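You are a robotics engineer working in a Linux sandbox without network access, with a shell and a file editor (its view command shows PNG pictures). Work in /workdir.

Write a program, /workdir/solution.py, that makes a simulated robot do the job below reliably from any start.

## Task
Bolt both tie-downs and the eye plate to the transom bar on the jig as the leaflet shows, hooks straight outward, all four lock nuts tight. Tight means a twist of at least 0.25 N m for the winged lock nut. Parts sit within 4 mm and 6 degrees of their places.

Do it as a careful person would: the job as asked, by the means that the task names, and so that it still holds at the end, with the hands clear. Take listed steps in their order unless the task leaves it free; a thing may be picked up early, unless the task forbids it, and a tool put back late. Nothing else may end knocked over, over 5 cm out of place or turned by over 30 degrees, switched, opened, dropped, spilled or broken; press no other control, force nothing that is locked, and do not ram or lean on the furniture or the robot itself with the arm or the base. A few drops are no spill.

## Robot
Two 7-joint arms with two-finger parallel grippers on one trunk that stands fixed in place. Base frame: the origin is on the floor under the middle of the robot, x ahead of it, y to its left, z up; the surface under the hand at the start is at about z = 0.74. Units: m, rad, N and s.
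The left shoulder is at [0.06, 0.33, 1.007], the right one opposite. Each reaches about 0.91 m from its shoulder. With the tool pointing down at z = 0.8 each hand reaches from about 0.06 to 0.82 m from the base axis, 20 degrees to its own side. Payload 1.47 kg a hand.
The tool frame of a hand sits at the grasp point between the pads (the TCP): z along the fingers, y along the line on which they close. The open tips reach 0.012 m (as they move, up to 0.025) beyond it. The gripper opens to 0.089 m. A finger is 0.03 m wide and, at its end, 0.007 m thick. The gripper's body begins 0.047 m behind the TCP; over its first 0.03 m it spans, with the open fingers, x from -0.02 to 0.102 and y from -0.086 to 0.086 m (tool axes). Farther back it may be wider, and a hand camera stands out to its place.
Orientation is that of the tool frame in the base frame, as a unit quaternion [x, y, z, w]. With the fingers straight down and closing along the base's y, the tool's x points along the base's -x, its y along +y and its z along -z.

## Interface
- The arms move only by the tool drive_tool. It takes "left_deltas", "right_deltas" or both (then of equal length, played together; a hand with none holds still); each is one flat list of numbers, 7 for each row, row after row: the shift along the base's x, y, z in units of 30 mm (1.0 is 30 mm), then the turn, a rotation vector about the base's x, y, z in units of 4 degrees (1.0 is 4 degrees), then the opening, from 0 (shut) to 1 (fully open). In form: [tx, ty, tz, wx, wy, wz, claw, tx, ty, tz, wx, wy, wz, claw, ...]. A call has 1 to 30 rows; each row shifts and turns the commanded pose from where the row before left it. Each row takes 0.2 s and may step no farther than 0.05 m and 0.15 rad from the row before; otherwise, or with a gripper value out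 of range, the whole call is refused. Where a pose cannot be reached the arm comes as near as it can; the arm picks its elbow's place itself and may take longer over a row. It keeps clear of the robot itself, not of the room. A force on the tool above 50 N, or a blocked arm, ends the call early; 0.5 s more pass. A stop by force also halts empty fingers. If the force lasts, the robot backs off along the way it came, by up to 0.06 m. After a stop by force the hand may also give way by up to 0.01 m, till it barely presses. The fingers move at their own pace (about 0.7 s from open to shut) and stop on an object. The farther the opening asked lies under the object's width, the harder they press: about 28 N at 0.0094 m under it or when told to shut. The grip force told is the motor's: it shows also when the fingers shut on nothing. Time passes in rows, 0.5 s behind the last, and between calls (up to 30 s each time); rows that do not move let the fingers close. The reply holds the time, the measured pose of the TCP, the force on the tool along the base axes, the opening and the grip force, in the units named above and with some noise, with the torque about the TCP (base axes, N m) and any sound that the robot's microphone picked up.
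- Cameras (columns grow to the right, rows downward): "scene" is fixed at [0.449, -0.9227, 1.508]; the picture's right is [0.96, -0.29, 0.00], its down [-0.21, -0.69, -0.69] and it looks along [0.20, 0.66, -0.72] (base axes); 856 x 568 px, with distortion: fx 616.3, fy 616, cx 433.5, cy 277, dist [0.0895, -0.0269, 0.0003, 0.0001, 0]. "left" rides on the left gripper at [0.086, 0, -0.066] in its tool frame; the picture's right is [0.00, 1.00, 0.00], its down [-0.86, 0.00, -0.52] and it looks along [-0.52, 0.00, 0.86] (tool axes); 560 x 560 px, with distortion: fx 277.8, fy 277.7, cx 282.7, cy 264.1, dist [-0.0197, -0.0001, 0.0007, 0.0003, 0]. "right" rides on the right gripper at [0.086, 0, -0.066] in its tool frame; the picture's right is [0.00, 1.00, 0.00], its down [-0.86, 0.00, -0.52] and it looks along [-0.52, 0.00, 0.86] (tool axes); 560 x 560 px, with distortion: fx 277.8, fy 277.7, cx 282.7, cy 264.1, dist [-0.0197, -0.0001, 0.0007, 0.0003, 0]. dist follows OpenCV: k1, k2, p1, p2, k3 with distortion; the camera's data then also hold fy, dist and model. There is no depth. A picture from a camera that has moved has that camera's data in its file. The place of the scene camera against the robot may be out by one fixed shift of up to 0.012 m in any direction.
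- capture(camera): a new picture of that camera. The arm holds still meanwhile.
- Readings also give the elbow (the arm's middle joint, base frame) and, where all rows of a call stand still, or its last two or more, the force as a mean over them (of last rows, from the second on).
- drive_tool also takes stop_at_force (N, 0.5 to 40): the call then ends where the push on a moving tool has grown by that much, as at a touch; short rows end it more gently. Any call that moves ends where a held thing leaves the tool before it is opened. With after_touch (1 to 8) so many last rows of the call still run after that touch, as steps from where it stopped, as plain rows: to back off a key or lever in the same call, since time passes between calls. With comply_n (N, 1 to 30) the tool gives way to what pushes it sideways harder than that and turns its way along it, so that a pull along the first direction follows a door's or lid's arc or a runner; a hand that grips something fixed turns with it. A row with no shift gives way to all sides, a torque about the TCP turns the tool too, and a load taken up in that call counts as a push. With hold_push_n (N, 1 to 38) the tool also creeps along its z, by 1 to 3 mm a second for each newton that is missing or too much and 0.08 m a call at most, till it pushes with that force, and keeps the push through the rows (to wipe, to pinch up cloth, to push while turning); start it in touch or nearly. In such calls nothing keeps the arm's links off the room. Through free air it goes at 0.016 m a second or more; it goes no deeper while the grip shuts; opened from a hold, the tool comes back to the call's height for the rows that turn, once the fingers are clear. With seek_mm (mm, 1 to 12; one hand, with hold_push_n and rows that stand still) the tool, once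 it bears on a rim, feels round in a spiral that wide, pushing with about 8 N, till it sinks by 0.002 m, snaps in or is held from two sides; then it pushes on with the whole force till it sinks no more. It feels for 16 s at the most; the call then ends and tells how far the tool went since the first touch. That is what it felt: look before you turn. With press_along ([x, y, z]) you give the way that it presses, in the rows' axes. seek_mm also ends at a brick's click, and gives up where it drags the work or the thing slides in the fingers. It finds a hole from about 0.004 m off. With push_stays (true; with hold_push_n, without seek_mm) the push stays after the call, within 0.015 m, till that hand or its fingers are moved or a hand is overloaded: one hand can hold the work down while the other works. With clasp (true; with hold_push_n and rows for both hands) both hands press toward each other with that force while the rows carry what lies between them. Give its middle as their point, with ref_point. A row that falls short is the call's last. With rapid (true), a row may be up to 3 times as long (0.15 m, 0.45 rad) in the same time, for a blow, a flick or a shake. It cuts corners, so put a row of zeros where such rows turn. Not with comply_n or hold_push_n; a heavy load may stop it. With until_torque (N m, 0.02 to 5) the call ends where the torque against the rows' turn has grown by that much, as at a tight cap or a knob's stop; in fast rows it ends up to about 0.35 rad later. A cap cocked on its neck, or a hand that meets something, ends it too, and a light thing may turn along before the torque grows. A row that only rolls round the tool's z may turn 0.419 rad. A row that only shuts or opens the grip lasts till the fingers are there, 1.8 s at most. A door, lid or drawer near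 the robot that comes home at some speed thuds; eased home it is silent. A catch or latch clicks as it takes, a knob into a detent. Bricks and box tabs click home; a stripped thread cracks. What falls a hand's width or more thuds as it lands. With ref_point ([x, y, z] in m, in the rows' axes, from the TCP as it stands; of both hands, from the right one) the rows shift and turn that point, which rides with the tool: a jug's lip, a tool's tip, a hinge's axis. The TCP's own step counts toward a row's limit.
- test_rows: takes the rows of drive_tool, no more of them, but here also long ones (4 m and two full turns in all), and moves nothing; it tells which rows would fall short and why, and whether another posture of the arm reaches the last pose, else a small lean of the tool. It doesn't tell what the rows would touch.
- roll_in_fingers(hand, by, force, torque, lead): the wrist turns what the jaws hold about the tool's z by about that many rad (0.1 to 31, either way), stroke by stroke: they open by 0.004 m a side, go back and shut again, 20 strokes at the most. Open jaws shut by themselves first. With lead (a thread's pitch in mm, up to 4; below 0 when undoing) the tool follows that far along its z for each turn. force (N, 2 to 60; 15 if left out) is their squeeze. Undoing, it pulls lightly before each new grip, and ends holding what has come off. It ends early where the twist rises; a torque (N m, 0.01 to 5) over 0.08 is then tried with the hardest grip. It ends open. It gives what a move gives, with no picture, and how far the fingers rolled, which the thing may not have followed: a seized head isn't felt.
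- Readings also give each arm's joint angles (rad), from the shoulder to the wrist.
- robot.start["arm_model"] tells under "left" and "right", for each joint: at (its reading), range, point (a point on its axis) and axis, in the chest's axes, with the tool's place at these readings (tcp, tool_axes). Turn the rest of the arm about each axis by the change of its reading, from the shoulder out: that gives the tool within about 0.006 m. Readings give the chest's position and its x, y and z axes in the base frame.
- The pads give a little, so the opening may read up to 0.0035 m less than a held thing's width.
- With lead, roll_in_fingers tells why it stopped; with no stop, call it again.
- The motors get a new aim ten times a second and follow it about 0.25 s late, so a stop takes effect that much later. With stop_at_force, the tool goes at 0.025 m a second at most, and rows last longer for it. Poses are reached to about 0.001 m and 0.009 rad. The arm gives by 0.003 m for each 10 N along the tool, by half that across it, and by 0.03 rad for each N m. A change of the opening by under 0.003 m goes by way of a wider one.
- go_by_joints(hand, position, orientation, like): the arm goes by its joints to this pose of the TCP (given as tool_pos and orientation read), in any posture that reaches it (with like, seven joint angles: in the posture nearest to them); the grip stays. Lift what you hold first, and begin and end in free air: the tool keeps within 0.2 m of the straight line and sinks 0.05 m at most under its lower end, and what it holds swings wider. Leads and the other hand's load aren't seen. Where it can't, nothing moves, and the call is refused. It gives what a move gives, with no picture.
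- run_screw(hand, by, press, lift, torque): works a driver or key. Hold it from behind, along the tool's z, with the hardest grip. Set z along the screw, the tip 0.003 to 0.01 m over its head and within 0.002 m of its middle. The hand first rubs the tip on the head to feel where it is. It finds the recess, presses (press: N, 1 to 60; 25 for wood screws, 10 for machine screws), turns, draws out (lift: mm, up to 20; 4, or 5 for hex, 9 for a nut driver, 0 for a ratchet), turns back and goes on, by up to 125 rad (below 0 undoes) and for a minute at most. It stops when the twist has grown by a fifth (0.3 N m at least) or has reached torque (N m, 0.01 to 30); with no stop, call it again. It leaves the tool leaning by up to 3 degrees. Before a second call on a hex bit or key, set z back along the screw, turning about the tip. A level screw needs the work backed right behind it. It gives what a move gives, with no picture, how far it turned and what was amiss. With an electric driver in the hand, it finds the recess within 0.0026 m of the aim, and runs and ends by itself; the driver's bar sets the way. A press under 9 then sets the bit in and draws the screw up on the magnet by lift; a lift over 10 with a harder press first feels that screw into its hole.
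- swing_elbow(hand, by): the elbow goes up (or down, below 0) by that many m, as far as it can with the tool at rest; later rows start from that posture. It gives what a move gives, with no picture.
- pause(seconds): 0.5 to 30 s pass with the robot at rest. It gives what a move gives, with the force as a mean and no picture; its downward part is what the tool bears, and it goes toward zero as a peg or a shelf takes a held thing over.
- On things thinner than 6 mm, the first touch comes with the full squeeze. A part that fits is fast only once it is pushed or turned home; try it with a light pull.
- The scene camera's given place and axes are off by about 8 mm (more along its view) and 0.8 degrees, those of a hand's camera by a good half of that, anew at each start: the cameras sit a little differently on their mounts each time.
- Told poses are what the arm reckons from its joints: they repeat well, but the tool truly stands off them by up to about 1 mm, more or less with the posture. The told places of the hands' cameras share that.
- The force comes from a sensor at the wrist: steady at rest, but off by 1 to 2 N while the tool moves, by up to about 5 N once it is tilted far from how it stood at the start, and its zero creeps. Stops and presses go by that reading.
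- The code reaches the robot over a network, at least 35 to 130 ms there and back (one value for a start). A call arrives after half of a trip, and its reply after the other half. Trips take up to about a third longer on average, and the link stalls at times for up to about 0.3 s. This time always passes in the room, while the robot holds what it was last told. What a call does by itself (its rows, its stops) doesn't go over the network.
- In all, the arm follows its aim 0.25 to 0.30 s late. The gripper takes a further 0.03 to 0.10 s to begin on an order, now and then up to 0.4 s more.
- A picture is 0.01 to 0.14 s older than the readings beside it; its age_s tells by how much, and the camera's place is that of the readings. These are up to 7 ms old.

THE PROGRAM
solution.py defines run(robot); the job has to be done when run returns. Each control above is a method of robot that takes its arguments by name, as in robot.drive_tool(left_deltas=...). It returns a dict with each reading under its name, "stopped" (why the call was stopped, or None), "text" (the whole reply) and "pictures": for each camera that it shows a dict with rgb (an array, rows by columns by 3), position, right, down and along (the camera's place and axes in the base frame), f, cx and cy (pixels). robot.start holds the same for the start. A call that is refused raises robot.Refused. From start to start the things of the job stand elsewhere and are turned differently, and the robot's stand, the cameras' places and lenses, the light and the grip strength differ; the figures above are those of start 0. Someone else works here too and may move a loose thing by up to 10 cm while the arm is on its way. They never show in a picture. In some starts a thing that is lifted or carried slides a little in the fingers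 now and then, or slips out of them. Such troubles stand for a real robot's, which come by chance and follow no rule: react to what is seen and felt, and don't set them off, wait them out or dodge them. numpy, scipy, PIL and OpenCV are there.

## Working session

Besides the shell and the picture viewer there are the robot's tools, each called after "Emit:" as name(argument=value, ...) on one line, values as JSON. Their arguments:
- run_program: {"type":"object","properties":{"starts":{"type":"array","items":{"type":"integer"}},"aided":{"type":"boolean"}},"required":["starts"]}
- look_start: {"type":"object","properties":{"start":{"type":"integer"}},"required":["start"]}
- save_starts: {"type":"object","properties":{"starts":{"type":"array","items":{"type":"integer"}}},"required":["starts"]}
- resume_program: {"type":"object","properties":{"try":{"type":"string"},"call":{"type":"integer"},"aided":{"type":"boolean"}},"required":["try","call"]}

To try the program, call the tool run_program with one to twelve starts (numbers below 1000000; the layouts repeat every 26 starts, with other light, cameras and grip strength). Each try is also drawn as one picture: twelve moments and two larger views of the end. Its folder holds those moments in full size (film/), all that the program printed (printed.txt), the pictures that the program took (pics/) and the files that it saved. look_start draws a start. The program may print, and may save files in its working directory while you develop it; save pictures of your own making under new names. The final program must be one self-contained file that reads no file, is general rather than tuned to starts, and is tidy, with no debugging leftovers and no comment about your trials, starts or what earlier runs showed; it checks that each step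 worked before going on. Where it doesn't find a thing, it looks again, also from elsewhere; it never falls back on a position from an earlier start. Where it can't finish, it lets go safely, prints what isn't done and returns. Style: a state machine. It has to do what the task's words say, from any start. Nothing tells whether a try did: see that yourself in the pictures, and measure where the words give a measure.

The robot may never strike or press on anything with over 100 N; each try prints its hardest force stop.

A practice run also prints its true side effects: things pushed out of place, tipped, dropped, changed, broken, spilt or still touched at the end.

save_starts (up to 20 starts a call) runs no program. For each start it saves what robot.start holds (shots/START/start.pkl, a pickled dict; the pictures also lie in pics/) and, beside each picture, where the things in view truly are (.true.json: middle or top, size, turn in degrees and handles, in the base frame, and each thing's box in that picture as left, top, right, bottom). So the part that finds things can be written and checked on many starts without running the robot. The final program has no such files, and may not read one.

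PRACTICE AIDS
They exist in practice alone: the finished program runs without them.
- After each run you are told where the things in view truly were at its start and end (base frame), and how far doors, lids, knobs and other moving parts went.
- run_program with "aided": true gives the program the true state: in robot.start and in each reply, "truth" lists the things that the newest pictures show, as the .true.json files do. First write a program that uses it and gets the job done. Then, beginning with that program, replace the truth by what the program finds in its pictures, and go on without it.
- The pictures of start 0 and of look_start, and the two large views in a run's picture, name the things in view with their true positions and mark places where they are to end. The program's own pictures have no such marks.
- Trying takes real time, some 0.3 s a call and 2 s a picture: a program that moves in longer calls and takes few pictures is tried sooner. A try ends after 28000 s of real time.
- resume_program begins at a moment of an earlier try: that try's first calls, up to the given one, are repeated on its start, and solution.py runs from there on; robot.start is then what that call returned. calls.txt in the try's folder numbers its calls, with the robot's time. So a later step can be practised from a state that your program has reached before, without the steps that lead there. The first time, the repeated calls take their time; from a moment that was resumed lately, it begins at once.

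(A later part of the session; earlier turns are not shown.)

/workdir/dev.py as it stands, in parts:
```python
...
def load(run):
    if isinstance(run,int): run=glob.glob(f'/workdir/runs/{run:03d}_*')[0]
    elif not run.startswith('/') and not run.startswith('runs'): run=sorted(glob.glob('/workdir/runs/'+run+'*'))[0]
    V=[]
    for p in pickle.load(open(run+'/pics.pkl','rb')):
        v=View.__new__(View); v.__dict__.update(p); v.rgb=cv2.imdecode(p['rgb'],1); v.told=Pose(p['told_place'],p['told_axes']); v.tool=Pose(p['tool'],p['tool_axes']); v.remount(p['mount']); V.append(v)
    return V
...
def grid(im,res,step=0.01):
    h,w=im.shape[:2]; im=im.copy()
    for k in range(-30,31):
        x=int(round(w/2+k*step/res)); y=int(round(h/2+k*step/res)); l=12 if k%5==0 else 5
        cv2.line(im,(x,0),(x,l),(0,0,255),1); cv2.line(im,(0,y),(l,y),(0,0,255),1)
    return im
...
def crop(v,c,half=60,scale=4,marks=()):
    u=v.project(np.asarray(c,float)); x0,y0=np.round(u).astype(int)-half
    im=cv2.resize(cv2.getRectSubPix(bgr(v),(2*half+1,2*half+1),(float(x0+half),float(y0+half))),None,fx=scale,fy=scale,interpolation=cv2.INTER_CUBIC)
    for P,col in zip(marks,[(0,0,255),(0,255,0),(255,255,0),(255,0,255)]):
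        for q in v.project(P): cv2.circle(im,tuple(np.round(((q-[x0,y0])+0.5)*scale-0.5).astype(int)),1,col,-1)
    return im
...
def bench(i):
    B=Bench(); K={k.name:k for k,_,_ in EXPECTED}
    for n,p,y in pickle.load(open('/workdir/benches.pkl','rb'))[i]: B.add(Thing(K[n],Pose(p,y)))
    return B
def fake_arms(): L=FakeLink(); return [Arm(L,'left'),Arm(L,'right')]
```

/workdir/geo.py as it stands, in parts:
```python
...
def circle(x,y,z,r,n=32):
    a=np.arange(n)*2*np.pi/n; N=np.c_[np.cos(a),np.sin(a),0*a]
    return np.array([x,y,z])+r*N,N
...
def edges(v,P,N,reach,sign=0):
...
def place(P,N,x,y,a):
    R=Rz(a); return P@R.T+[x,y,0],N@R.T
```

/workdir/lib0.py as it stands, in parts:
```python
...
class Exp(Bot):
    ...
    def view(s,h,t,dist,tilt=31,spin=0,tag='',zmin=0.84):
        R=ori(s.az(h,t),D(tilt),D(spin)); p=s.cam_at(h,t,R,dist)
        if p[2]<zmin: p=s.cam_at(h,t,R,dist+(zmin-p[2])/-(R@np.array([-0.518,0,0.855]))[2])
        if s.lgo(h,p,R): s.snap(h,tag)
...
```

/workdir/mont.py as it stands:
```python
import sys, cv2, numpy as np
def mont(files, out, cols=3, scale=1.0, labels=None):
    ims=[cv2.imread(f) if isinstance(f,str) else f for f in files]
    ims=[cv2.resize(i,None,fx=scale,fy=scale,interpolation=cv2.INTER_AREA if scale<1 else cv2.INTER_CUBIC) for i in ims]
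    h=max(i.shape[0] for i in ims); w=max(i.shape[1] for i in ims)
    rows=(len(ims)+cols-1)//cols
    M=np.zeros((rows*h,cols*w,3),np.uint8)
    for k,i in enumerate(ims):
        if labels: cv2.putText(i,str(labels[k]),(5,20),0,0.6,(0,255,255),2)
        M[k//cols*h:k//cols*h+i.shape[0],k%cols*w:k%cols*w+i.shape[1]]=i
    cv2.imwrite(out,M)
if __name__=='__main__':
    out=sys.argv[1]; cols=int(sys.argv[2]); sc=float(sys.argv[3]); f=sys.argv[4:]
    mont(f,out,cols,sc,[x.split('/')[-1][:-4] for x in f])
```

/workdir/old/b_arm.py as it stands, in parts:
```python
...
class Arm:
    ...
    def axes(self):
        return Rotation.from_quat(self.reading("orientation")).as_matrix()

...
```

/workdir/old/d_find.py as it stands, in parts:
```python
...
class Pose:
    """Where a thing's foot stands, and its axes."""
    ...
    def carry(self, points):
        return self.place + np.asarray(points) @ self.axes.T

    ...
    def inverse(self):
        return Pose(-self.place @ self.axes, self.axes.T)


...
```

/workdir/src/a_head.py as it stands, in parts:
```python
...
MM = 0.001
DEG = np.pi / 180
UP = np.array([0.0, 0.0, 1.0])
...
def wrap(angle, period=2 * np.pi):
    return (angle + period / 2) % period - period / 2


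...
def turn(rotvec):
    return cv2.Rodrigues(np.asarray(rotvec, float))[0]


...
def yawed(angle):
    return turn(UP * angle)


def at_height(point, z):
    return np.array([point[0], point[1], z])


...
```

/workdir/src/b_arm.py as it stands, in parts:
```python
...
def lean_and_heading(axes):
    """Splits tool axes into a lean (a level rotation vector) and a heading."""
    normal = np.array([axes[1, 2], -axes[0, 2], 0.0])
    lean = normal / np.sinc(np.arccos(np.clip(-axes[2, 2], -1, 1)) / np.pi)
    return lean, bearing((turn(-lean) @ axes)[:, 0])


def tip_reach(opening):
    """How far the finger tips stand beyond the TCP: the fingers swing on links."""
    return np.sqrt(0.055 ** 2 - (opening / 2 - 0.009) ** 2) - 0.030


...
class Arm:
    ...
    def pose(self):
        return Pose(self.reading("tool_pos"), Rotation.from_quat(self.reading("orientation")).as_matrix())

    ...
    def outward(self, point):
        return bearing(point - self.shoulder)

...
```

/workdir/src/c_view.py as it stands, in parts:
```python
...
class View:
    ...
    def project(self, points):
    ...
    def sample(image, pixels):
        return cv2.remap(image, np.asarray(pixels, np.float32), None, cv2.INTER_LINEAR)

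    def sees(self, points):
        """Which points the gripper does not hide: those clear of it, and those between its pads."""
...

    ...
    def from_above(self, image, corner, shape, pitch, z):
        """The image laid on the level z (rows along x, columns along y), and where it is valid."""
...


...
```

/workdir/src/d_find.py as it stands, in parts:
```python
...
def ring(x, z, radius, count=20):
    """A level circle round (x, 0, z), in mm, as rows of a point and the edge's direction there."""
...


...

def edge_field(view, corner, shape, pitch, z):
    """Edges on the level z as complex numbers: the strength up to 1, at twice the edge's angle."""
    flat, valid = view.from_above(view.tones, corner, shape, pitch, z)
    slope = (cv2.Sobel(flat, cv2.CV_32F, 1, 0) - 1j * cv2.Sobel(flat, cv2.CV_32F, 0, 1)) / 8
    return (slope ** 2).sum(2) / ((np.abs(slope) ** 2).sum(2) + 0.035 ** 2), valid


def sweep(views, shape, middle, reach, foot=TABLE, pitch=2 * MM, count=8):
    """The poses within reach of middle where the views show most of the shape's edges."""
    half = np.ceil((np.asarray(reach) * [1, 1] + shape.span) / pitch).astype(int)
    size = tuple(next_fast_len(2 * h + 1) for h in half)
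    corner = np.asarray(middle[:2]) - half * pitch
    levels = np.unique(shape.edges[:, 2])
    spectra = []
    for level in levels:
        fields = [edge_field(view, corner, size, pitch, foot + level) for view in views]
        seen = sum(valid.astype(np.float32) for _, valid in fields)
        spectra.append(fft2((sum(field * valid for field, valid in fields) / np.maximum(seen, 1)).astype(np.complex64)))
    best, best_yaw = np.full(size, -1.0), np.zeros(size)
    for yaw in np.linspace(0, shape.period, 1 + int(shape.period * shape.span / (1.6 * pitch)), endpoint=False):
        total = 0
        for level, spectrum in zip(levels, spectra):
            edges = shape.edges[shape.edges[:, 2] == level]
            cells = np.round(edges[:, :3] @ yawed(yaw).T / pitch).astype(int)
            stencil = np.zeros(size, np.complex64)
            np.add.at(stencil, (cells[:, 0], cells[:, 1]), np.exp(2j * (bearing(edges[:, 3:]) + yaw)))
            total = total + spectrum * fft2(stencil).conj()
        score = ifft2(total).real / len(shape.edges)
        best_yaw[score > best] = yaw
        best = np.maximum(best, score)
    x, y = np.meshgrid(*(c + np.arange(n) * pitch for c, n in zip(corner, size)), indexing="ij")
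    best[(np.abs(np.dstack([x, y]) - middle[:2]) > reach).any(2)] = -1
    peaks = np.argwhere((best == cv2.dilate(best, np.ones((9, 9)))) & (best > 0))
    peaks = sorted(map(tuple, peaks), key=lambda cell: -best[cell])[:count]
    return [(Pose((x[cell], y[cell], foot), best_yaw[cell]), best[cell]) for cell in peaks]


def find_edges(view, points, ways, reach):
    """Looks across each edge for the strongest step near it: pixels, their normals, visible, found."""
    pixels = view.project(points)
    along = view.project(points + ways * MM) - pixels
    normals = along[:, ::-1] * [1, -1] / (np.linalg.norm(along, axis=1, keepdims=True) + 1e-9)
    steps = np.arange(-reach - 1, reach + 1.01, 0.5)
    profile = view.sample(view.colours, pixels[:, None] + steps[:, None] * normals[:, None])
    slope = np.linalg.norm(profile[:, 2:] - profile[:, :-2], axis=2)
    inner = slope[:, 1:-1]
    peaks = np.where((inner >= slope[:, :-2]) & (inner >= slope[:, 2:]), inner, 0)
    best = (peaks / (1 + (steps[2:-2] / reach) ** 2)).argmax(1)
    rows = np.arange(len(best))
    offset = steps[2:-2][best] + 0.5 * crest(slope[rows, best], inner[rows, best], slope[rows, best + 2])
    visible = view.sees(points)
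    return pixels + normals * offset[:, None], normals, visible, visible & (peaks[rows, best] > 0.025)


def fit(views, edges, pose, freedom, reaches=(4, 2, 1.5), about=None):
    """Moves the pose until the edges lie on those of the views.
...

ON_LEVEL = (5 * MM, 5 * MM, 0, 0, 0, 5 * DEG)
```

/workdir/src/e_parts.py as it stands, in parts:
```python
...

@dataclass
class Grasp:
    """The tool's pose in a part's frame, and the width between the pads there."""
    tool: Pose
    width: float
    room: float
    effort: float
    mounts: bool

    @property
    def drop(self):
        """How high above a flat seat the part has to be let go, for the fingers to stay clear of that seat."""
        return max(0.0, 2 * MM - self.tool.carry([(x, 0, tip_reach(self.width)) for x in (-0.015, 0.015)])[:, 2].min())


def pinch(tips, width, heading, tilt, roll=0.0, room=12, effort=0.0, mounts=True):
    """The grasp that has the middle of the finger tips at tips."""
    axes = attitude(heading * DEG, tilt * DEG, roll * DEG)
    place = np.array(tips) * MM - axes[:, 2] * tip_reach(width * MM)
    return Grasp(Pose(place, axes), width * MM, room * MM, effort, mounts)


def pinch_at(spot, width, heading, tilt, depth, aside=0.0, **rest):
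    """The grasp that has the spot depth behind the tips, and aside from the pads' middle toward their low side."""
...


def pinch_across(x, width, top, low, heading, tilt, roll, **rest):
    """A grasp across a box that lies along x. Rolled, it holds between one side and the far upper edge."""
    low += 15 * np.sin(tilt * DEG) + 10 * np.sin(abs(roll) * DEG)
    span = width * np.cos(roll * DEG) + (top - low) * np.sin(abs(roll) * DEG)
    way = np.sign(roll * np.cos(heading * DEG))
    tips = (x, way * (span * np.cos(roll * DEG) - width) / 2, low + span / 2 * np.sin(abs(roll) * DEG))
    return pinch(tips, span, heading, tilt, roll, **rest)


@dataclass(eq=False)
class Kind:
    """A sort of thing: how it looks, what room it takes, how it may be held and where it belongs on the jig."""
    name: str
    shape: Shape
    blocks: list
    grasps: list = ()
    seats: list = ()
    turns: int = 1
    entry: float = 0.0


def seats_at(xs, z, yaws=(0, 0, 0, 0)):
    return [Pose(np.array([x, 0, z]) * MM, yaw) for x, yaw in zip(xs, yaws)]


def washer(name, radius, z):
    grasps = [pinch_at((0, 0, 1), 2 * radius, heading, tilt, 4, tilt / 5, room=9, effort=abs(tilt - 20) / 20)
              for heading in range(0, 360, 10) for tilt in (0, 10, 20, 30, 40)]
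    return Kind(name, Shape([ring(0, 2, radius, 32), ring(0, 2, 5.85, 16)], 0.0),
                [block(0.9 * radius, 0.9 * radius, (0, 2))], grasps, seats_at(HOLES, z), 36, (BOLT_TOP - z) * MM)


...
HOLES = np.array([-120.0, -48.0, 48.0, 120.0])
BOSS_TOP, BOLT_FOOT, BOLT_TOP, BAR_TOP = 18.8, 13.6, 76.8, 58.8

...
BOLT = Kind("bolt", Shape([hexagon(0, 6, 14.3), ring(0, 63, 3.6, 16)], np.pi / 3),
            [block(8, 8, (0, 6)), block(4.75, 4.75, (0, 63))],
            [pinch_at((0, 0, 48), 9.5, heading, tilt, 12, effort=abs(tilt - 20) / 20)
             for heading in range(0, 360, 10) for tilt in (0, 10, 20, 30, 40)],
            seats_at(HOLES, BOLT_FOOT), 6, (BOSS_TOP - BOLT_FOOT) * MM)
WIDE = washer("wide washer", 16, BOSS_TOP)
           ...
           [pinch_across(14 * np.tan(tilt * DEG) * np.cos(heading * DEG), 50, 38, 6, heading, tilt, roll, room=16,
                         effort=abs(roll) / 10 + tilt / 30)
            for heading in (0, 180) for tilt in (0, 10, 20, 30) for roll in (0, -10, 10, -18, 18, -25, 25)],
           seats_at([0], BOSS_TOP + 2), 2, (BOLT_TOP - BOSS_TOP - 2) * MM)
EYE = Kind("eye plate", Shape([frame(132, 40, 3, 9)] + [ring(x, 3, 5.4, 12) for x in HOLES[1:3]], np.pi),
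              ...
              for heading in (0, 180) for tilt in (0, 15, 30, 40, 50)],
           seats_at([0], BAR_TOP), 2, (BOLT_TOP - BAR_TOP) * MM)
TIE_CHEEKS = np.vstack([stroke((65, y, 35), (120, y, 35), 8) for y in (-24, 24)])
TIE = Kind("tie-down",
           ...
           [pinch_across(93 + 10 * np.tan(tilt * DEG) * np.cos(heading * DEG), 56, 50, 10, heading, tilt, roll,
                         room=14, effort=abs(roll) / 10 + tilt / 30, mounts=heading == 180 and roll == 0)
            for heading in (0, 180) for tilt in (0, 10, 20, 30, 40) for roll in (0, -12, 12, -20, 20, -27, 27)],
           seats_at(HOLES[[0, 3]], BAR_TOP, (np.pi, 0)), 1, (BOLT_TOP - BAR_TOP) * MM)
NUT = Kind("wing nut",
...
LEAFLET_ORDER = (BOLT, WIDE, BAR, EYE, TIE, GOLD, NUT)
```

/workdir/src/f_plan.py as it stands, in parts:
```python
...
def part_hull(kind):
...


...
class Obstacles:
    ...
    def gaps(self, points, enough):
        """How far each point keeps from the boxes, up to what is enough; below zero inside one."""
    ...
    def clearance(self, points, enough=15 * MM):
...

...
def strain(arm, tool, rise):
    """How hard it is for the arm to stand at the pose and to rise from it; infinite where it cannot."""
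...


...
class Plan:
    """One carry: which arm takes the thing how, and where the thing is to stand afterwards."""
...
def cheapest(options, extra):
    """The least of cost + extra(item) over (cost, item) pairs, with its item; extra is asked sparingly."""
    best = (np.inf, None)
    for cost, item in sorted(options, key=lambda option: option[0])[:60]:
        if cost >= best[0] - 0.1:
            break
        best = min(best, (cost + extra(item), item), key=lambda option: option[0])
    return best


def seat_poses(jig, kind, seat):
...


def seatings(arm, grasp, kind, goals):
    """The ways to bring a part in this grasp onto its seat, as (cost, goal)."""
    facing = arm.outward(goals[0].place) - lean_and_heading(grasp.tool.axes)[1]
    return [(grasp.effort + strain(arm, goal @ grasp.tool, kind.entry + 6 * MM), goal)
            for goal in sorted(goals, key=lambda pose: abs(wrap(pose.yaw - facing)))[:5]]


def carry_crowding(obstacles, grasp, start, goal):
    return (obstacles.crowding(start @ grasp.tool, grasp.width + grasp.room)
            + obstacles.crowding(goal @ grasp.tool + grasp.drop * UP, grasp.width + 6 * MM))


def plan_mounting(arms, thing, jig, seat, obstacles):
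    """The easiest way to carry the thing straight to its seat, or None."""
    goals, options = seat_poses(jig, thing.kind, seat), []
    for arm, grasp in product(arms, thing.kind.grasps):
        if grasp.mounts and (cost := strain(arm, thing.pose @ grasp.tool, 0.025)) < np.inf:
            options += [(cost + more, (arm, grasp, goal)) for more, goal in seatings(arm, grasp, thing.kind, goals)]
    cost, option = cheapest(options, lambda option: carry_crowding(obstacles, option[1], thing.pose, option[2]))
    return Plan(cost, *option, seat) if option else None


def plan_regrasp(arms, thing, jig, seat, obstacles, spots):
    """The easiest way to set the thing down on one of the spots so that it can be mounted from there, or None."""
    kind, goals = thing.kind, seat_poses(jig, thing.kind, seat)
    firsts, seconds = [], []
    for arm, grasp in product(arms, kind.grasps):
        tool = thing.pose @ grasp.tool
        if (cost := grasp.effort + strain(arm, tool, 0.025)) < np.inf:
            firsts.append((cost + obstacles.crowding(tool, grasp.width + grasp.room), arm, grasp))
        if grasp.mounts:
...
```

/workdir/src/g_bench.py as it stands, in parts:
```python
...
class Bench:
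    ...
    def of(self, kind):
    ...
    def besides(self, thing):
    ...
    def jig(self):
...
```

View /workdir/view/a.png

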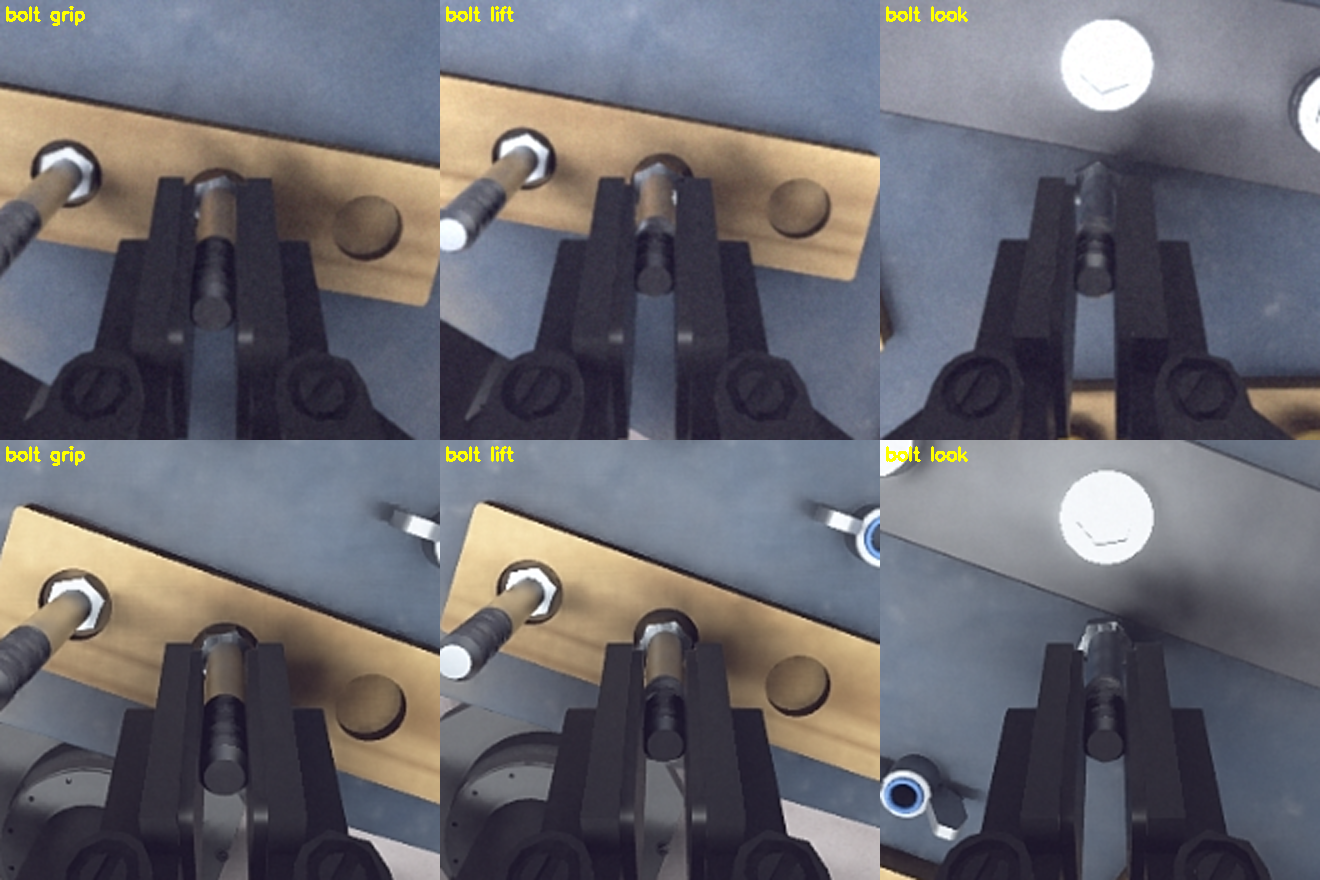

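```bash
cd /workdir
python3 - <<'E'
s=open('src/d_find.py').read()
s=s.replace('''def edge_field(view, corner, shape, pitch, z):
    """Edges on the level z as complex numbers: the strength up to 1, at twice the edge's angle."""
    flat, valid = view.from_above(view.tones, corner, shape, pitch, z)
    slope = (cv2.Sobel(flat, cv2.CV_32F, 1, 0) - 1j * cv2.Sobel(flat, cv2.CV_32F, 0, 1)) / 8
    return (slope ** 2).sum(2) / ((np.abs(slope) ** 2).sum(2) + 0.035 ** 2), valid
''','''def edge_field(tones, faint=0.035):
    """Edges as complex numbers: the strength up to 1, at twice the edge's angle from the first axis."""
    slope = (cv2.Sobel(tones, cv2.CV_32F, 1, 0) - 1j * cv2.Sobel(tones, cv2.CV_32F, 0, 1)) / 8
    return (slope ** 2).sum(2) / ((np.abs(slope) ** 2).sum(2) + faint ** 2)
''')
s=s.replace('''        fields = [edge_field(view, corner, size, pitch, foot + level) for view in views]
        seen = sum(valid.astype(np.float32) for _, valid in fields)
        spectra.append(fft2((sum(field * valid for field, valid in fields) / np.maximum(seen, 1)).astype(np.complex64)))
''','''        flats = [view.from_above(view.tones, corner, size, pitch, foot + level) for view in views]
        seen = np.maximum(sum(valid.astype(np.float32) for _, valid in flats), 1)
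        spectra.append(fft2((sum(edge_field(flat) * valid for flat, valid in flats) / seen).astype(np.complex64)))
''')
s=s.replace('''    return pixels + normals * offset[:, None], normals, visible, visible & (peaks[rows, best] > 0.025)
''','''    distinct = peaks[rows, best] > 0.05 * np.minimum(profile.mean((1, 2)) + 0.12, 0.5)
    return pixels + normals * offset[:, None], normals, visible, visible & distinct
''')
s=s.replace('''ON_LEVEL = (''','''def sight(view, edges, pose, freedom, about=None):
    """Like fit, but first tries the whole of the freedom on a grid."""
    about = about or pose
    inside = about.inverse @ pose
    shown = edges[view.sees(pose.carry(edges[:, :3]))]
    if len(shown) < 6:
        return pose, 0.0
    points, ways = inside.carry(shown[:, :3]), shown[:, 3:] @ inside.axes.T
    pitch = 1.5 * np.median(np.linalg.norm(about.carry(points) - view.place, axis=1)) / view.lens[0, 0]
    steps = [pitch] * 3 + [pitch / np.percentile(np.linalg.norm(np.cross(points, axis), axis=1), 80) for axis in np.eye(3)]
    ticks = [np.linspace(-span, span, 1 + 2 * round(span / step)) if span > step else [0.0]
             for span, step in zip(freedom, steps)]
    shifts = np.array(list(product(*ticks[:3])))
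    field = edge_field(cv2.GaussianBlur(view.tones, None, 0.6), 0.025)
    best = (-np.inf, pose)
    for angles in product(*ticks[3:]):
        turned = about @ Pose((0, 0, 0), turn(angles))
        along = view.project(turned.carry(points + ways * MM)) - view.project(turned.carry(points))
        pixels = view.project(turned.carry(points) + (shifts @ about.axes.T)[:, None])
        phase = 2 * np.arctan2(along[:, 0], along[:, 1])
        scores = (view.sample(field.real, pixels) * np.cos(phase) + view.sample(field.imag, pixels) * np.sin(phase)).mean(1)
        if scores.max() > best[0]:
            best = (scores.max(), about @ Pose(shifts[scores.argmax()], turn(angles)) @ inside)
    return fit([view], edges, best[1], freedom, (2.5, 1.5), Pose(best[1].carry(pose.inverse.carry(about.place)), about.axes))


ON_LEVEL = (''')
open('src/d_find.py','w').write(s)
E
cat >> dev.py <<'E'
def tr(v,name,near):
    T=[t for t in (v.truth or []) if name in t['name']]
    return min(T,key=lambda t:np.linalg.norm(np.array(t['centre'])-near)) if T else None
E
cat > t.py <<'E'
from dev import *
# target sighting: boss ring, bolt tip ; hover sighting
R={k:[] for k in ('boss','tip','bolt hover','wide hover')}; bad=[]
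rng=np.random.default_rng(0)
for d in sorted(glob.glob('runs/016*')):
    V=load(d); i=int(d.split('start')[1])%26; j=bench(i).jig.pose; jp=np.array([round((j.place[0]-.685)/.05)*.05+.685,round((j.place[1]-.035)/.05)*.05+.035,.74]); J=Pose(jp,np.pi/2)
    for tag,key,E in (('bolt look','boss',lambda x:ring(x,BOSS_TOP,13.3,32)),('wide look','tip',lambda x:ring(x,BOLT_TOP,3.4,16))):
        for k,v in enumerate([v for v in V if v.tag==tag]):
            p,s=sight(v,E(HOLES[k]),J+np.r_[rng.uniform(-2,2,2)*MM,0],(4*MM,4*MM,0,0,0,0)); e=(p.place-jp)@yawed(v.tool.yaw)/MM; R[key].append([*e[:2],s])
            if np.hypot(*e[:2])>1.6 or s<0.6: bad.append(crop(v,p.carry(E(HOLES[k])[:,:3]).mean(0),30,4,[p.carry(E(HOLES[k])[:,:3])])); print(d[-2:],tag,k,e,s)
    for tag,K,nm,z in (('bolt hover',BOLT,'bolt',.746),('wide hover',WIDE,'wide',.759)):
        for v in [v for v in V if v.tag==tag]:
            t=tr(v,nm,v.tool.carry((0,0,.06))-.01*UP); P=Pose(at_height(t['centre'],z),t['yaw']*DEG)
            p,s=sight(v,K.shape.edges,P+np.r_[rng.uniform(-3,3,2)*MM,0],(5*MM,5*MM,0,0,0,0)); e=(p.place-P.place)@yawed(v.tool.yaw)/MM; R[tag].append([*e[:2],s])
            if np.hypot(*e[:2])>1.6 or s<0.5: bad.append(crop(v,p.place,30,4,[p.carry(K.shape.edges[:,:3])])); print(d[-2:],tag,e,s)
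for k,r in R.items(): r=np.array(r); print(k,r.mean(0),r.std(0),r.min(0),r.max(0))
if bad: mont(bad[:18],'view/a.png',6)
E
time python3 t.py
```

```text
29 bolt look 3 [-1.4692 -1.4176  0.    ] 0.59375
29 wide look 2 [-2.2391 -0.5075  0.    ] 1.0
29 wide look 3 [-1.8578 -1.1297  0.    ] 0.9375
29 bolt hover [-1.5791 -0.9992  0.    ] 0.725
29 wide hover [ 1.1384 -1.2405  0.    ] 0.7708333333333334
29 wide hover [-2.887  -0.1737  0.    ] 0.9166666666666666
29 wide hover [-1.4486 -0.6978  0.    ] 0.8958333333333334
30 bolt look 3 [-0.1864 -2.2282  0.    ] 0.75
30 wide look 0 [ 0.7435 -2.9721  0.    ] 0.875
30 wide look 1 [ 0.3966 -3.1203  0.    ] 1.0
30 wide look 2 [-1.0747 -3.066   0.    ] 1.0
30 wide look 3 [-0.6468 -2.6963  0.    ] 1.0
30 bolt hover [ 0.3277 -1.8453  0.    ] 0.6
30 wide hover [-1.1253 -1.5139  0.    ] 0.9166666666666666
30 wide hover [-1.4518 -1.0021  0.    ] 0.8958333333333334
30 wide hover [-0.5702 -1.7245  0.    ] 0.875
32 bolt look 3 [-1.897  -0.6234  0.    ] 1.0
32 wide look 2 [-2.0369 -0.8011  0.    ] 1.0
32 wide look 3 [-1.675  -0.0672  0.    ] 1.0
32 bolt hover [-2.3546 -0.7087  0.    ] 0.65
32 wide hover [-1.431  -1.4178  0.    ] 0.6875
32 wide hover [-0.9791 -1.5173  0.    ] 0.5833333333333334
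32 wide hover [-1.5676 -0.3783  0.    ] 0.7083333333333334
33 bolt look 2 [ 0.7954 -1.5448  0.    ] 0.96875
34 wide look 1 [-0.25    3.1845  0.    ] 0.1875
50 wide look 2 [-1.2915  1.5291  0.    ] 0.375
50 bolt hover [-1.6843  0.5649  0.    ] 0.675
50 bolt hover [-1.455   0.8477  0.    ] 0.6
50 wide hover [-0.5934  1.4889  0.    ] 0.5625
boss [-0.0126 -0.3748  0.9251] [0.6542 0.7185 0.1074] [-1.897  -2.2282  0.5938] [1.1047 0.9293 1.    ]
tip [-0.0336 -0.2017  0.957 ] [0.9156 1.1629 0.1505] [-2.2391 -3.1203  0.1875] [1.1262 3.1845 1.    ]
bolt hover [-0.1465 -0.1663  0.7026] [0.6554 0.7007 0.0802] [-2.3546 -1.8453  0.5   ] [0.8365 1.3028 0.925 ]
wide hover [-0.1371  0.0191  0.8181] [0.8768 0.816  0.0943] [-2.887  -1.7245  0.5625] [1.1384 1.4889 0.9583]
real	0m13.856s
user	0m13.307s
sys	0m0.513s
```

```bash
cd /workdir && grep -H mount runs/016*/log.txt | cut -c15-130; cat > t.py <<'E'
from dev import *
S=[]
for r,side in (('016_start30','left'),('016_start30','right'),('016_start29','left'),('016_start32','left'),('016_start27','left'),('016_start28','right')):
    v=[v for v in load(r) if v.side==side and v.tag.endswith('after')][-1]; g=v.width/2; t=tip_reach(v.width)
    P=v.tool.carry([(x,s*y,t) for x in (.015,) for s in(-1,1) for y in np.linspace(g,g+.007,5)])
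    S.append(crop(v,v.tool.carry((0,0,t)),70,3,[P]))
mont(S,'view/a.png',3)
E
python3 t.py
```

```text
27/log.txt:[14 26s] mount [ 1.11 -2.25  1.1 ] [ 0.14  0.37 -0.48] 1573
27/log.txt:[29 53s] mount [-5.19 -1.81 -3.08] [-0.09 -0.2   0.44] 144
28/log.txt:[14 26s] mount [ 3.82 -0.11  0.47] [-0.02  0.47  0.67] 792
28/log.txt:[29 54s] mount [ 0.65 -5.54  1.88] [-0.63  0.25  0.6 ] 2450
29/log.txt:[14 27s] mount [ 1.92  4.61 -0.48] [0.35 0.3  0.15] 1205
29/log.txt:[29 56s] mount [-5.22  0.13  6.7 ] [ 0.32 -0.22  0.26] 1605
30/log.txt:[14 26s] mount [-0.9   1.44 -8.26] [ 0.36 -0.11  0.2 ] 1146
30/log.txt:[29 54s] mount [-1.48 -0.73  6.56] [-0.23  0.32 -0.47] 2991
31/log.txt:[14 26s] mount [ 1.35 -1.23 -7.24] [-0.07 -0.08  0.05] 1145
31/log.txt:[29 54s] mount [-2.82  2.27  0.46] [-0.56  0.11  0.2 ] 1248
32/log.txt:[14 26s] mount [-2.94 -3.41  7.23] [ 0.2   0.38 -0.02] 836
32/log.txt:[29 53s] mount [ 4.86 -3.01  9.12] [-0.   -0.07  0.6 ] 483
33/log.txt:[14 26s] mount [ 3.61 -1.73 -9.15] [0.41 0.43 0.12] 460
33/log.txt:[29 54s] mount [ 3.52 -2.11  2.49] [-0.42 -0.11 -0.35] 977
34/log.txt:[14 26s] mount [-3.75  0.64  2.32] [-0.43 -0.14 -0.14] 1878
34/log.txt:[29 54s] mount [1.13 3.46 3.66] [-0.64  0.21 -0.31] 401
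35/log.txt:[14 26s] mount [2.61 2.   2.77] [-0.62  0.21  0.  ] 1698
35/log.txt:[29 54s] mount [ 2.92 -3.13  0.66] [-0.28 -0.32  0.15] 882
36/log.txt:[14 26s] mount [-1.15  2.23 -2.38] [-0.36 -0.23  0.23] 1217
36/log.txt:[29 55s] mount [ 5.65  0.9  -8.79] [ 0.14 -0.3   0.14] 1273
39/log.txt:[14 26s] mount [  1.96  -2.93 -13.17] [-0.42  0.14 -0.  ] 545
39/log.txt:[29 54s] mount [4.72 2.93 1.76] [-0.26  0.02  0.01] 575
50/log.txt:[14 26s] mount [ 0.21 -1.27 -0.86] [-0.34 -0.12 -0.11] 572
50/log.txt:[29 53s] mount [1.14 1.46 6.76] [ 0.47 -0.33  0.26] 1684
```

View /workdir/view/a.png

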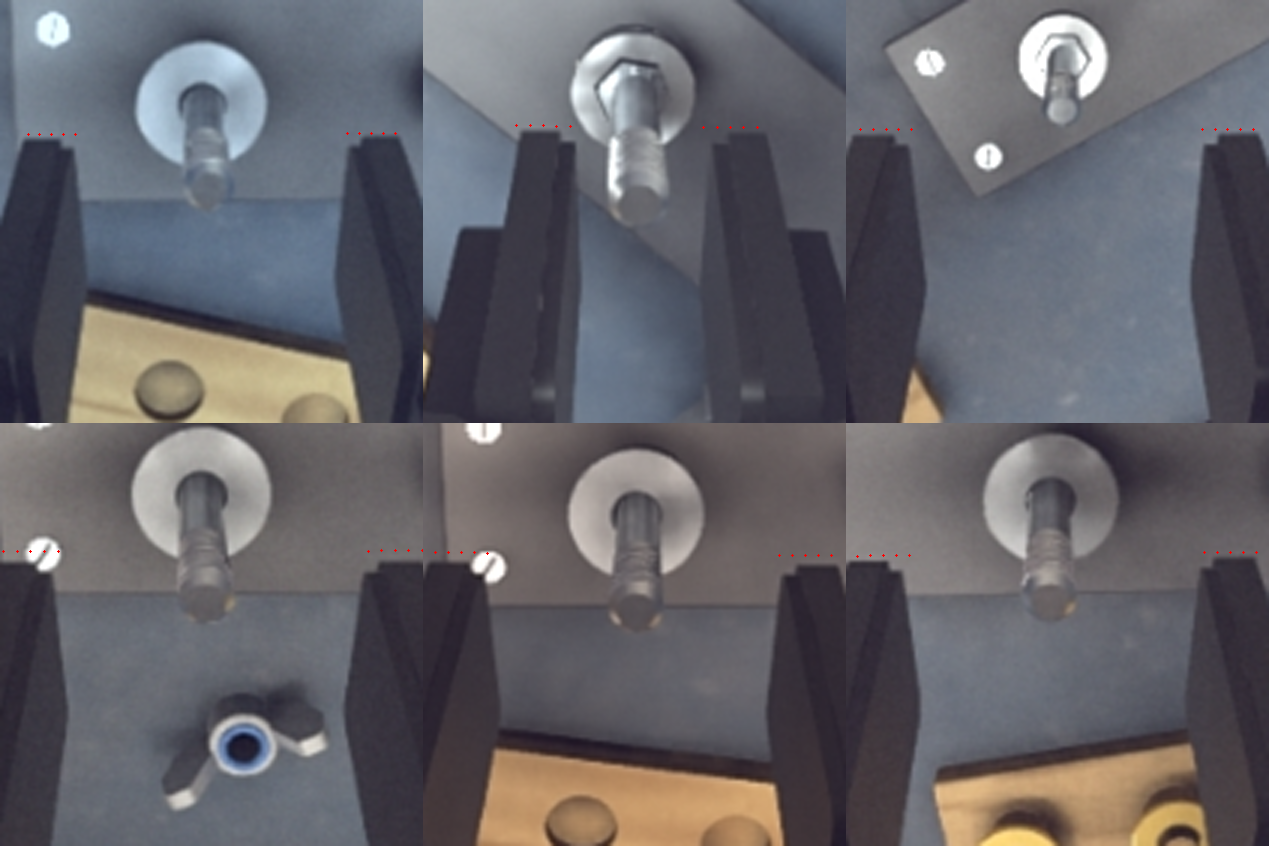

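```bash
cd /workdir && python3 - <<'E'
s=open('src/e_parts.py').read()
s=s.replace('''    """The tool's pose in a part's frame, and the width between the pads there."""
    tool: Pose
    width: float
    room: float
    effort: float
    mounts: bool
''','''    """The tool's pose in a part's frame, and the width between the pads there."""
    tool: Pose
    width: float
    room: float
    effort: float
    mounts: bool = True
    drags: bool = False
    flush: object = None

    @property
    def lifted(self):
        """What the grasp becomes in the air, where a box in a rolled grasp turns flush with the pads."""
        return self.flush or self
''')
s=s.replace('''def pinch(tips, width, heading, tilt, roll=0.0, room=12, effort=0.0, mounts=True):''','''def pinch(tips, width, heading, tilt, roll=0.0, room=12, effort=0.0, **rest):''')
s=s.replace("room * MM, effort, mounts)","room * MM, effort, **rest)")
s=s.replace('''    low += 15 * np.sin(tilt * DEG) + 10 * np.sin(abs(roll) * DEG)
''','''    flush = pinch_across(x, width, top, low + 6, heading, tilt, 0, **rest) if roll else None
    low += 15 * np.sin(tilt * DEG) + 10 * np.sin(abs(roll) * DEG)
''')
s=s.replace("return pinch(tips, span, heading, tilt, roll, **rest)","return pinch(tips, span, heading, tilt, roll, flush=flush, **rest)")
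s=s.replace('''    entry: float = 0.0
''','''    entry: float = 0.0
    squeeze: float = 0.02
    weight: float = 0.0
''')
s=s.replace("seats_at(HOLES, z), 36, (BOLT_TOP - z) * MM)","seats_at(HOLES, z), 36, (BOLT_TOP - z) * MM,\n                squeeze=5.5 * MM)")
s=s.replace("BOSS_TOP, BOLT_FOOT, BOLT_TOP, BAR_TOP = 18.8, 13.6, 76.8, 58.8","BOSS_TOP, BOLT_FOOT, BOLT_TOP, BAR_FOOT, BAR_TOP = 18.8, 13.6, 76.8, 21.8, 59.8")
s=s.replace('''                         effort=abs(roll) / 10 + tilt / 30)
            for heading in (0, 180) for tilt in (0, 10, 20, 30) for roll in (0, -10, 10, -18, 18, -25, 25)],
           seats_at([0], BOSS_TOP + 2), 2, (BOLT_TOP - BOSS_TOP - 2) * MM)''','''                         effort=abs(roll) / 4 + tilt / 30)
            for heading in (0, 180) for tilt in (0, 10, 20, 28, 35) for roll in (0, -6, 6, -12, 12)]
           + [pinch_at(((a + b) / 2, 0, 38), opening, heading, 45, 0, 15, room=0, mounts=False, drags=True)
              for a, b, opening in zip(HOLES, HOLES[1:], (65, 88.8, 65)) for heading in (90, 270)],
           seats_at([0], BAR_FOOT), 2, (BOLT_TOP - BAR_FOOT) * MM, weight=6.0)''')
s=s.replace('''room=14, effort=abs(roll) / 10 + tilt / 30, mounts=heading == 180 and roll == 0)
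            for heading in (0, 180) for tilt in (0, 10, 20, 30, 40) for roll in (0, -12, 12, -20, 20, -27, 27)],
           seats_at(HOLES[[0, 3]], BAR_TOP, (np.pi, 0)), 1, (BOLT_TOP - BAR_TOP) * MM)''','''room=14, effort=abs(roll) / 6 + tilt / 30, mounts=heading == 180 and roll == 0)
            for heading in (0, 180) for tilt in (0, 10, 20, 30, 40) for roll in (0, -8, 8, -15, 15, -22, 22)],
           seats_at(HOLES[[0, 3]], BAR_TOP, (np.pi, 0)), 1, (BOLT_TOP - BAR_TOP) * MM, weight=2.4)''')
s=s.replace("(BOLT_TOP - BAR_TOP) * MM)\nTIE_CHEEKS","(BOLT_TOP - BAR_TOP) * MM, weight=1.6)\nTIE_CHEEKS")
open('src/e_parts.py','w').write(s)

s=open('src/f_plan.py').read()
s=s.replace('''    facing = arm.outward(goals[0].place) - lean_and_heading(grasp.tool.axes)[1]
    return [(grasp.effort + strain(arm, goal @ grasp.tool, kind.entry + 6 * MM), goal)
''','''    facing = arm.outward(goals[0].place) - lean_and_heading(grasp.tool.axes)[1]
    return [(grasp.effort + strain(arm, goal @ grasp.lifted.tool, kind.entry + 6 * MM), goal)
''')
s=s.replace('''obstacles.crowding(goal @ grasp.tool + grasp.drop * UP, grasp.width + 6 * MM))''','''obstacles.crowding(goal @ grasp.lifted.tool + grasp.drop * UP, grasp.lifted.width + 6 * MM))''')
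a=s.index('def plan_regrasp')
s=s[:a]+'''def slide_path(start, end, count):
    """Poses between two that stand on the bench."""
    angle = wrap(end.yaw - start.yaw)
    return [Pose(start.place + share * (end.place - start.place), start.yaw + share * angle)
            for share in np.arange(1, count + 1) / count]


def plan_regrasp(arms, thing, jig, seat, obstacles, spots):
    """The easiest way to bring the thing to one of the spots so that it can be mounted from there, or None."""
    kind, goals = thing.kind, seat_poses(jig, thing.kind, seat)
    firsts, seconds = [], []
    for arm, grasp in product(arms, kind.grasps):
        tool = thing.pose @ grasp.tool
        if (cost := grasp.effort + strain(arm, tool, 0.025)) < np.inf:
            firsts.append((cost + obstacles.crowding(tool, grasp.width + grasp.room), arm, grasp))
        if grasp.mounts:
            cost, goal = min(seatings(arm, grasp, kind, goals), key=lambda option: option[0])
            seconds.append((cost + (cost < np.inf and seat_crowding(obstacles, grasp, goal)), arm, grasp))
    firsts, seconds = ([leg for leg in sorted(legs, key=lambda leg: leg[0])[:24] if leg[0] < np.inf]
                       for legs in (firsts, seconds))
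    if not (firsts and seconds):
        return None
    hull = part_hull(kind)
    middle, foot = at_height(hull.mean(0), 0), hull[hull[:, 2] == 0]
    foot = foot[::1 + len(foot) // 80]
    options = []
    for angle in np.r_[np.arange(-180, 180, 15) * DEG, wrap(goals[0].yaw - thing.pose.yaw, np.pi)]:
        rests = Pose(spots - yawed(thing.pose.yaw + angle) @ middle, thing.pose.yaw + angle)
        downs = np.array([cost + strain(arm, rests @ grasp.lifted.tool, 0.025)
                          + (np.inf if grasp.drags and abs(angle) > 31 * DEG else 0) for cost, arm, grasp in firsts])
        ups = np.array([cost + strain(arm, rests @ grasp.tool, 0.025) for cost, arm, grasp in seconds])
        costs = downs.min(0) + ups.min(0) + 0.3 * abs(angle) + 4 * np.hypot(*(rests.place - thing.pose.place).T[:2])
        able = np.flatnonzero(costs < np.inf)
        points = rests.place[able, None] + foot @ rests.axes.T
        rooms = obstacles.gaps(points.reshape(-1, 3), 0.03).reshape(len(able), len(foot)).min(1)
        options += [(costs[k] + 100 * (0.03 - room),
                     (Pose(rests.place[k], rests.axes), firsts[downs[:, k].argmin()], seconds[ups[:, k].argmin()]))
                    for k, room in zip(able, rooms) if room > 0.010]

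    def crowding(option):
        rest, (_, _, first), (_, _, second) = option
        if first.drags and any(obstacles.clearance(pose.carry(foot)) < 6 * MM for pose in slide_path(thing.pose, rest, 6)):
            return np.inf
        return sum(obstacles.crowding(rest @ grasp.tool, grasp.width + grasp.room) for grasp in (first.lifted, second))

    cost, option = cheapest(options, crowding)
    return Plan(cost, *option[1][1:], option[0]) if option else None
'''
s=s.replace('''def carry_crowding(obstacles, grasp, start, goal):
    return (obstacles.crowding(start @ grasp.tool, grasp.width + grasp.room)
            + obstacles.crowding(goal @ grasp.lifted.tool + grasp.drop * UP, grasp.lifted.width + 6 * MM))
''','''def seat_crowding(obstacles, grasp, goal):
    return obstacles.crowding(goal @ grasp.lifted.tool + grasp.drop * UP, grasp.lifted.width + 6 * MM)
''')
s=s.replace('''        if grasp.mounts and (cost := strain(arm, thing.pose @ grasp.tool, 0.025)) < np.inf:
            options += [(cost + more, (arm, grasp, goal)) for more, goal in seatings(arm, grasp, thing.kind, goals)]
    cost, option = cheapest(options, lambda option: carry_crowding(obstacles, option[1], thing.pose, option[2]))
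''','''        if grasp.mounts and (cost := strain(arm, thing.pose @ grasp.tool, 0.025)) < np.inf:
            options += [(cost + more, (arm, grasp, goal)) for more, goal in seatings(arm, grasp, thing.kind, goals)]
    picking = cache(lambda grasp: obstacles.crowding(thing.pose @ grasp.tool, grasp.width + grasp.room))
    cost, option = cheapest(options, lambda option: picking(option[1]) < np.inf
                            and picking(option[1]) + seat_crowding(obstacles, *option[1:]))
''')
s=s.replace('''    cost, option = cheapest(options, lambda option: picking(option[1]) < np.inf
                            and picking(option[1]) + seat_crowding(obstacles, *option[1:]))
''','''    cost, option = cheapest(options, lambda option: picking(option[1]) + seat_crowding(obstacles, *option[1:]))
''')
s=s.replace("key=lambda option: option[0])[:60]:","key=lambda option: option[0])[:600]:")
open('src/f_plan.py','w').write(s)
s=open('src/e_parts.py').read().replace("@dataclass\nclass Grasp","@dataclass(eq=False)\nclass Grasp"); open('src/e_parts.py','w').write(s)
E
cat > t2.py <<'E'
from dev import *
import multiprocessing as mp
KS=[globals()[k] for k in sys.argv[1:]]
def job(i):
    B=bench(i); A=fake_arms(); s=f'{i:2d}'; t0=time.time(); B.spots
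    for K in LEAFLET_ORDER:
        if K in KS: s+=' | '+K.name[:3]
        for k,t in enumerate(sorted(B.of(K),key=lambda t:t.pose.place[1])):
            if K in KS:
                p=plan_mounting(A,t,B.jig,k,B.besides(t)); d=lambda p:f'{p.arm.side[0]}{"D" if p.grasp.drags else ""}{np.arccos(-p.grasp.lifted.tool.axes[2,2])/DEG:.0f}'+(f'/{np.arcsin(abs(p.grasp.tool.axes[2,1]))/DEG:.0f}' if p.grasp.flush else '')
                if (p is None or p.cost>7):
                    q=plan_regrasp(A,t,B.jig,k,B.besides(t),B.spots)
                    if q and (p is None or q.cost+2<p.cost):
                        t.pose=q.goal; s+=' '+d(q)+f':{q.cost:.0f}>'; p=plan_mounting(A,t,B.jig,k,B.besides(t))
                s+=' --' if p is None else f' {d(p)}:{p.cost:.0f}'
            t.pose=B.jig.pose@K.seats[k]
    return s.replace('> ','>')+f' {time.time()-t0:.0f}s'
with mp.Pool(2) as p: print('\n'.join(p.map(job,range(26))))
E
export OMP_NUM_THREADS=1; time python3 t2.py BAR EYE TIE GOLD
```

```text
 0 | bar rD45:3>r35:3 | eye r30:1 | tie r30:4>r0:2 l0:2 | gol r20:2 r20:2 l20:2 l20:2 2s
 1 | bar lD45:3>l28:2 | eye -- | tie r0:3>r0:2 l20:1 | gol r20:2 l20:2 l20:2 l20:2 1s
 2 | bar lD45:3>l35:2 | eye r40:1 | tie r20:4>r0:2 l0:2 | gol r20:2 l20:2 l20:2 l20:2 2s
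 3 | bar -- | eye r0:5>r20:1 | tie r10:1 l10/8:5>l30:2 | gol r20:2 r20:2 r20:2 r20:2 1s
 4 | bar lD45:2>l28:2 | eye r20:0 | tie r40:4>r0:2 l10:1 | gol l20:2 l20:2 l20:2 l20:2 2s
 5 | bar rD45:4>r20/6:3 | eye r30:3 | tie r20:4>r0:2 l0:7 | gol r20:2 r20:2 r20:2 l20:2 2s
 6 | bar lD45:5>l28/6:4 | eye r20:0 | tie r10:3>r0:2 l0:2 | gol r20:2 r20:2 l20:2 l20:2 2s
 7 | bar r35/12:6 | eye r20:1 | tie r20:3>r0:2 l0:1 | gol r20:2 r20:2 l20:2 l20:2 1s
 8 | bar lD45:4>l35:3 | eye r30:5 | tie r20:4>r0:2 l0:2 | gol r20:2 r20:2 l20:2 l20:2 1s
 9 | bar rD45:7>l35/6:3 | eye r20:0 | tie r20:4>r0:2 l40:3 | gol r20:2 l20:2 l20:2 l20:2 1s
10 | bar r0/12:4 | eye r40:1 | tie r10:2 l30:4>l0:2 | gol r20:2 r20:2 l20:2 l20:2 1s
11 | bar rD45:4>l28:1 | eye r15:1>r20:0 | tie r20:4>r0:2 l0:1 | gol r40:6 r30:3 r20:2 r20:2 2s
12 | bar lD45:4>l28:2 | eye r20:1 | tie r20:3>r0:1 l40:6>l0:2 | gol l20:2 l20:2 l20:2 l20:2 2s
13 | bar rD45:11>r35/12:9 | eye r20:0 | tie r20:4>r0:2 l30:4 | gol r20:2 r20:2 r20:2 l20:2 1s
14 | bar r35/12:11 | eye r20:1 | tie r0:3>r0:2 l10:1 | gol r20:2 r20:2 r20:2 l20:2 2s
15 | bar -- | eye -- | tie r10:3>r0:2 l10:4>l30:2 | gol r20:2 r20:2 r20:2 r20:2 1s
16 | bar l35/12:5 | eye r15:1>r20:0 | tie r0:2 l0:2 | gol l20:2 l20:2 l20:2 l20:2 1s
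17 | bar rD45:11>r20/12:5 | eye r20:0 | tie r10:3>r0:2 l0:1 | gol r20:2 r20:2 l20:2 l20:2 2s
18 | bar lD45:3>l28:2 | eye r0:1 | tie r30:5>r0:1 -- | gol r40:3 r30:3 r20:2 r20:2 1s
19 | bar r35/12:7 | eye r20:1 | tie r20:4>r0:2 l40:3 | gol r20:2 l20:2 l20:2 l20:2 1s
20 | bar l35/6:3 | eye r20:0 | tie r40:3 l30:2 | gol l20:2 r20:2 r20:2 l20:2 1s
21 | bar lD45:17>l35/12:11 | eye r15:3>r20:0 | tie r20:4>r0:2 l10:1 | gol r20:2 r20:2 l20:2 l20:2 2s
22 | bar r10/12:5 | eye r40:1 | tie r10:3>r0:2 l0:2 | gol r20:2 r20:2 l20:2 l20:2 1s
23 | bar rD45:8>r35/6:4 | eye r50:9>r20:0 | tie r40:6>r0:2 l30:6 | gol r20:2 r20:2 l20:2 l20:2 2s
24 | bar -- | eye r10:2 | tie r40/8:6>r0:2 l0/8:5>l40:2 | gol r20:2 r20:2 r20:2 r20:2 2s
25 | bar rD45:8>r35/6:5 | eye r0:3>r20:1 | tie r0:3 l0:1 | gol r20:2 r20:2 l20:2 l20:2 2s
real	0m20.811s
user	0m37.322s
sys	0m0.587s
```

```bash
cd /workdir && cat >> dev.py <<'E'
def chart(B,extra=(),label='',k=600):
    im=np.full((int(.62*k),int(1.5*k),3),255,np.uint8); px=lambda P:np.int32(np.c_[(0.7-P[:,1])*k,(1.04-P[:,0])*k]*16)
    for t,col in [(t,(0,0,0)) for t in B.things]+[(t,(0,0,255)) for t in extra]:
        for lo,hi in t.kind.blocks: cv2.polylines(im,[px(t.pose.carry([(lo[0],lo[1],0),(hi[0],lo[1],0),(hi[0],hi[1],0),(lo[0],hi[1],0)]))],True,col,1,cv2.LINE_AA,4)
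    for s in(-1,1): cv2.circle(im,tuple(px(np.array([[.06,.33*s]]))[0]),int(.716*k*16),(0,180,0),1,cv2.LINE_AA,4)
    cv2.putText(im,label,(5,20),0,.7,(255,0,0),2); return im
E
cat > t.py <<'E'
from dev import *
mont([chart(bench(i),label=str(i)) for i in (3,15,24,1,18,21,13,17)],'view/a.png',2,0.9)
E
python3 t.py
```

```text
(no output)
```

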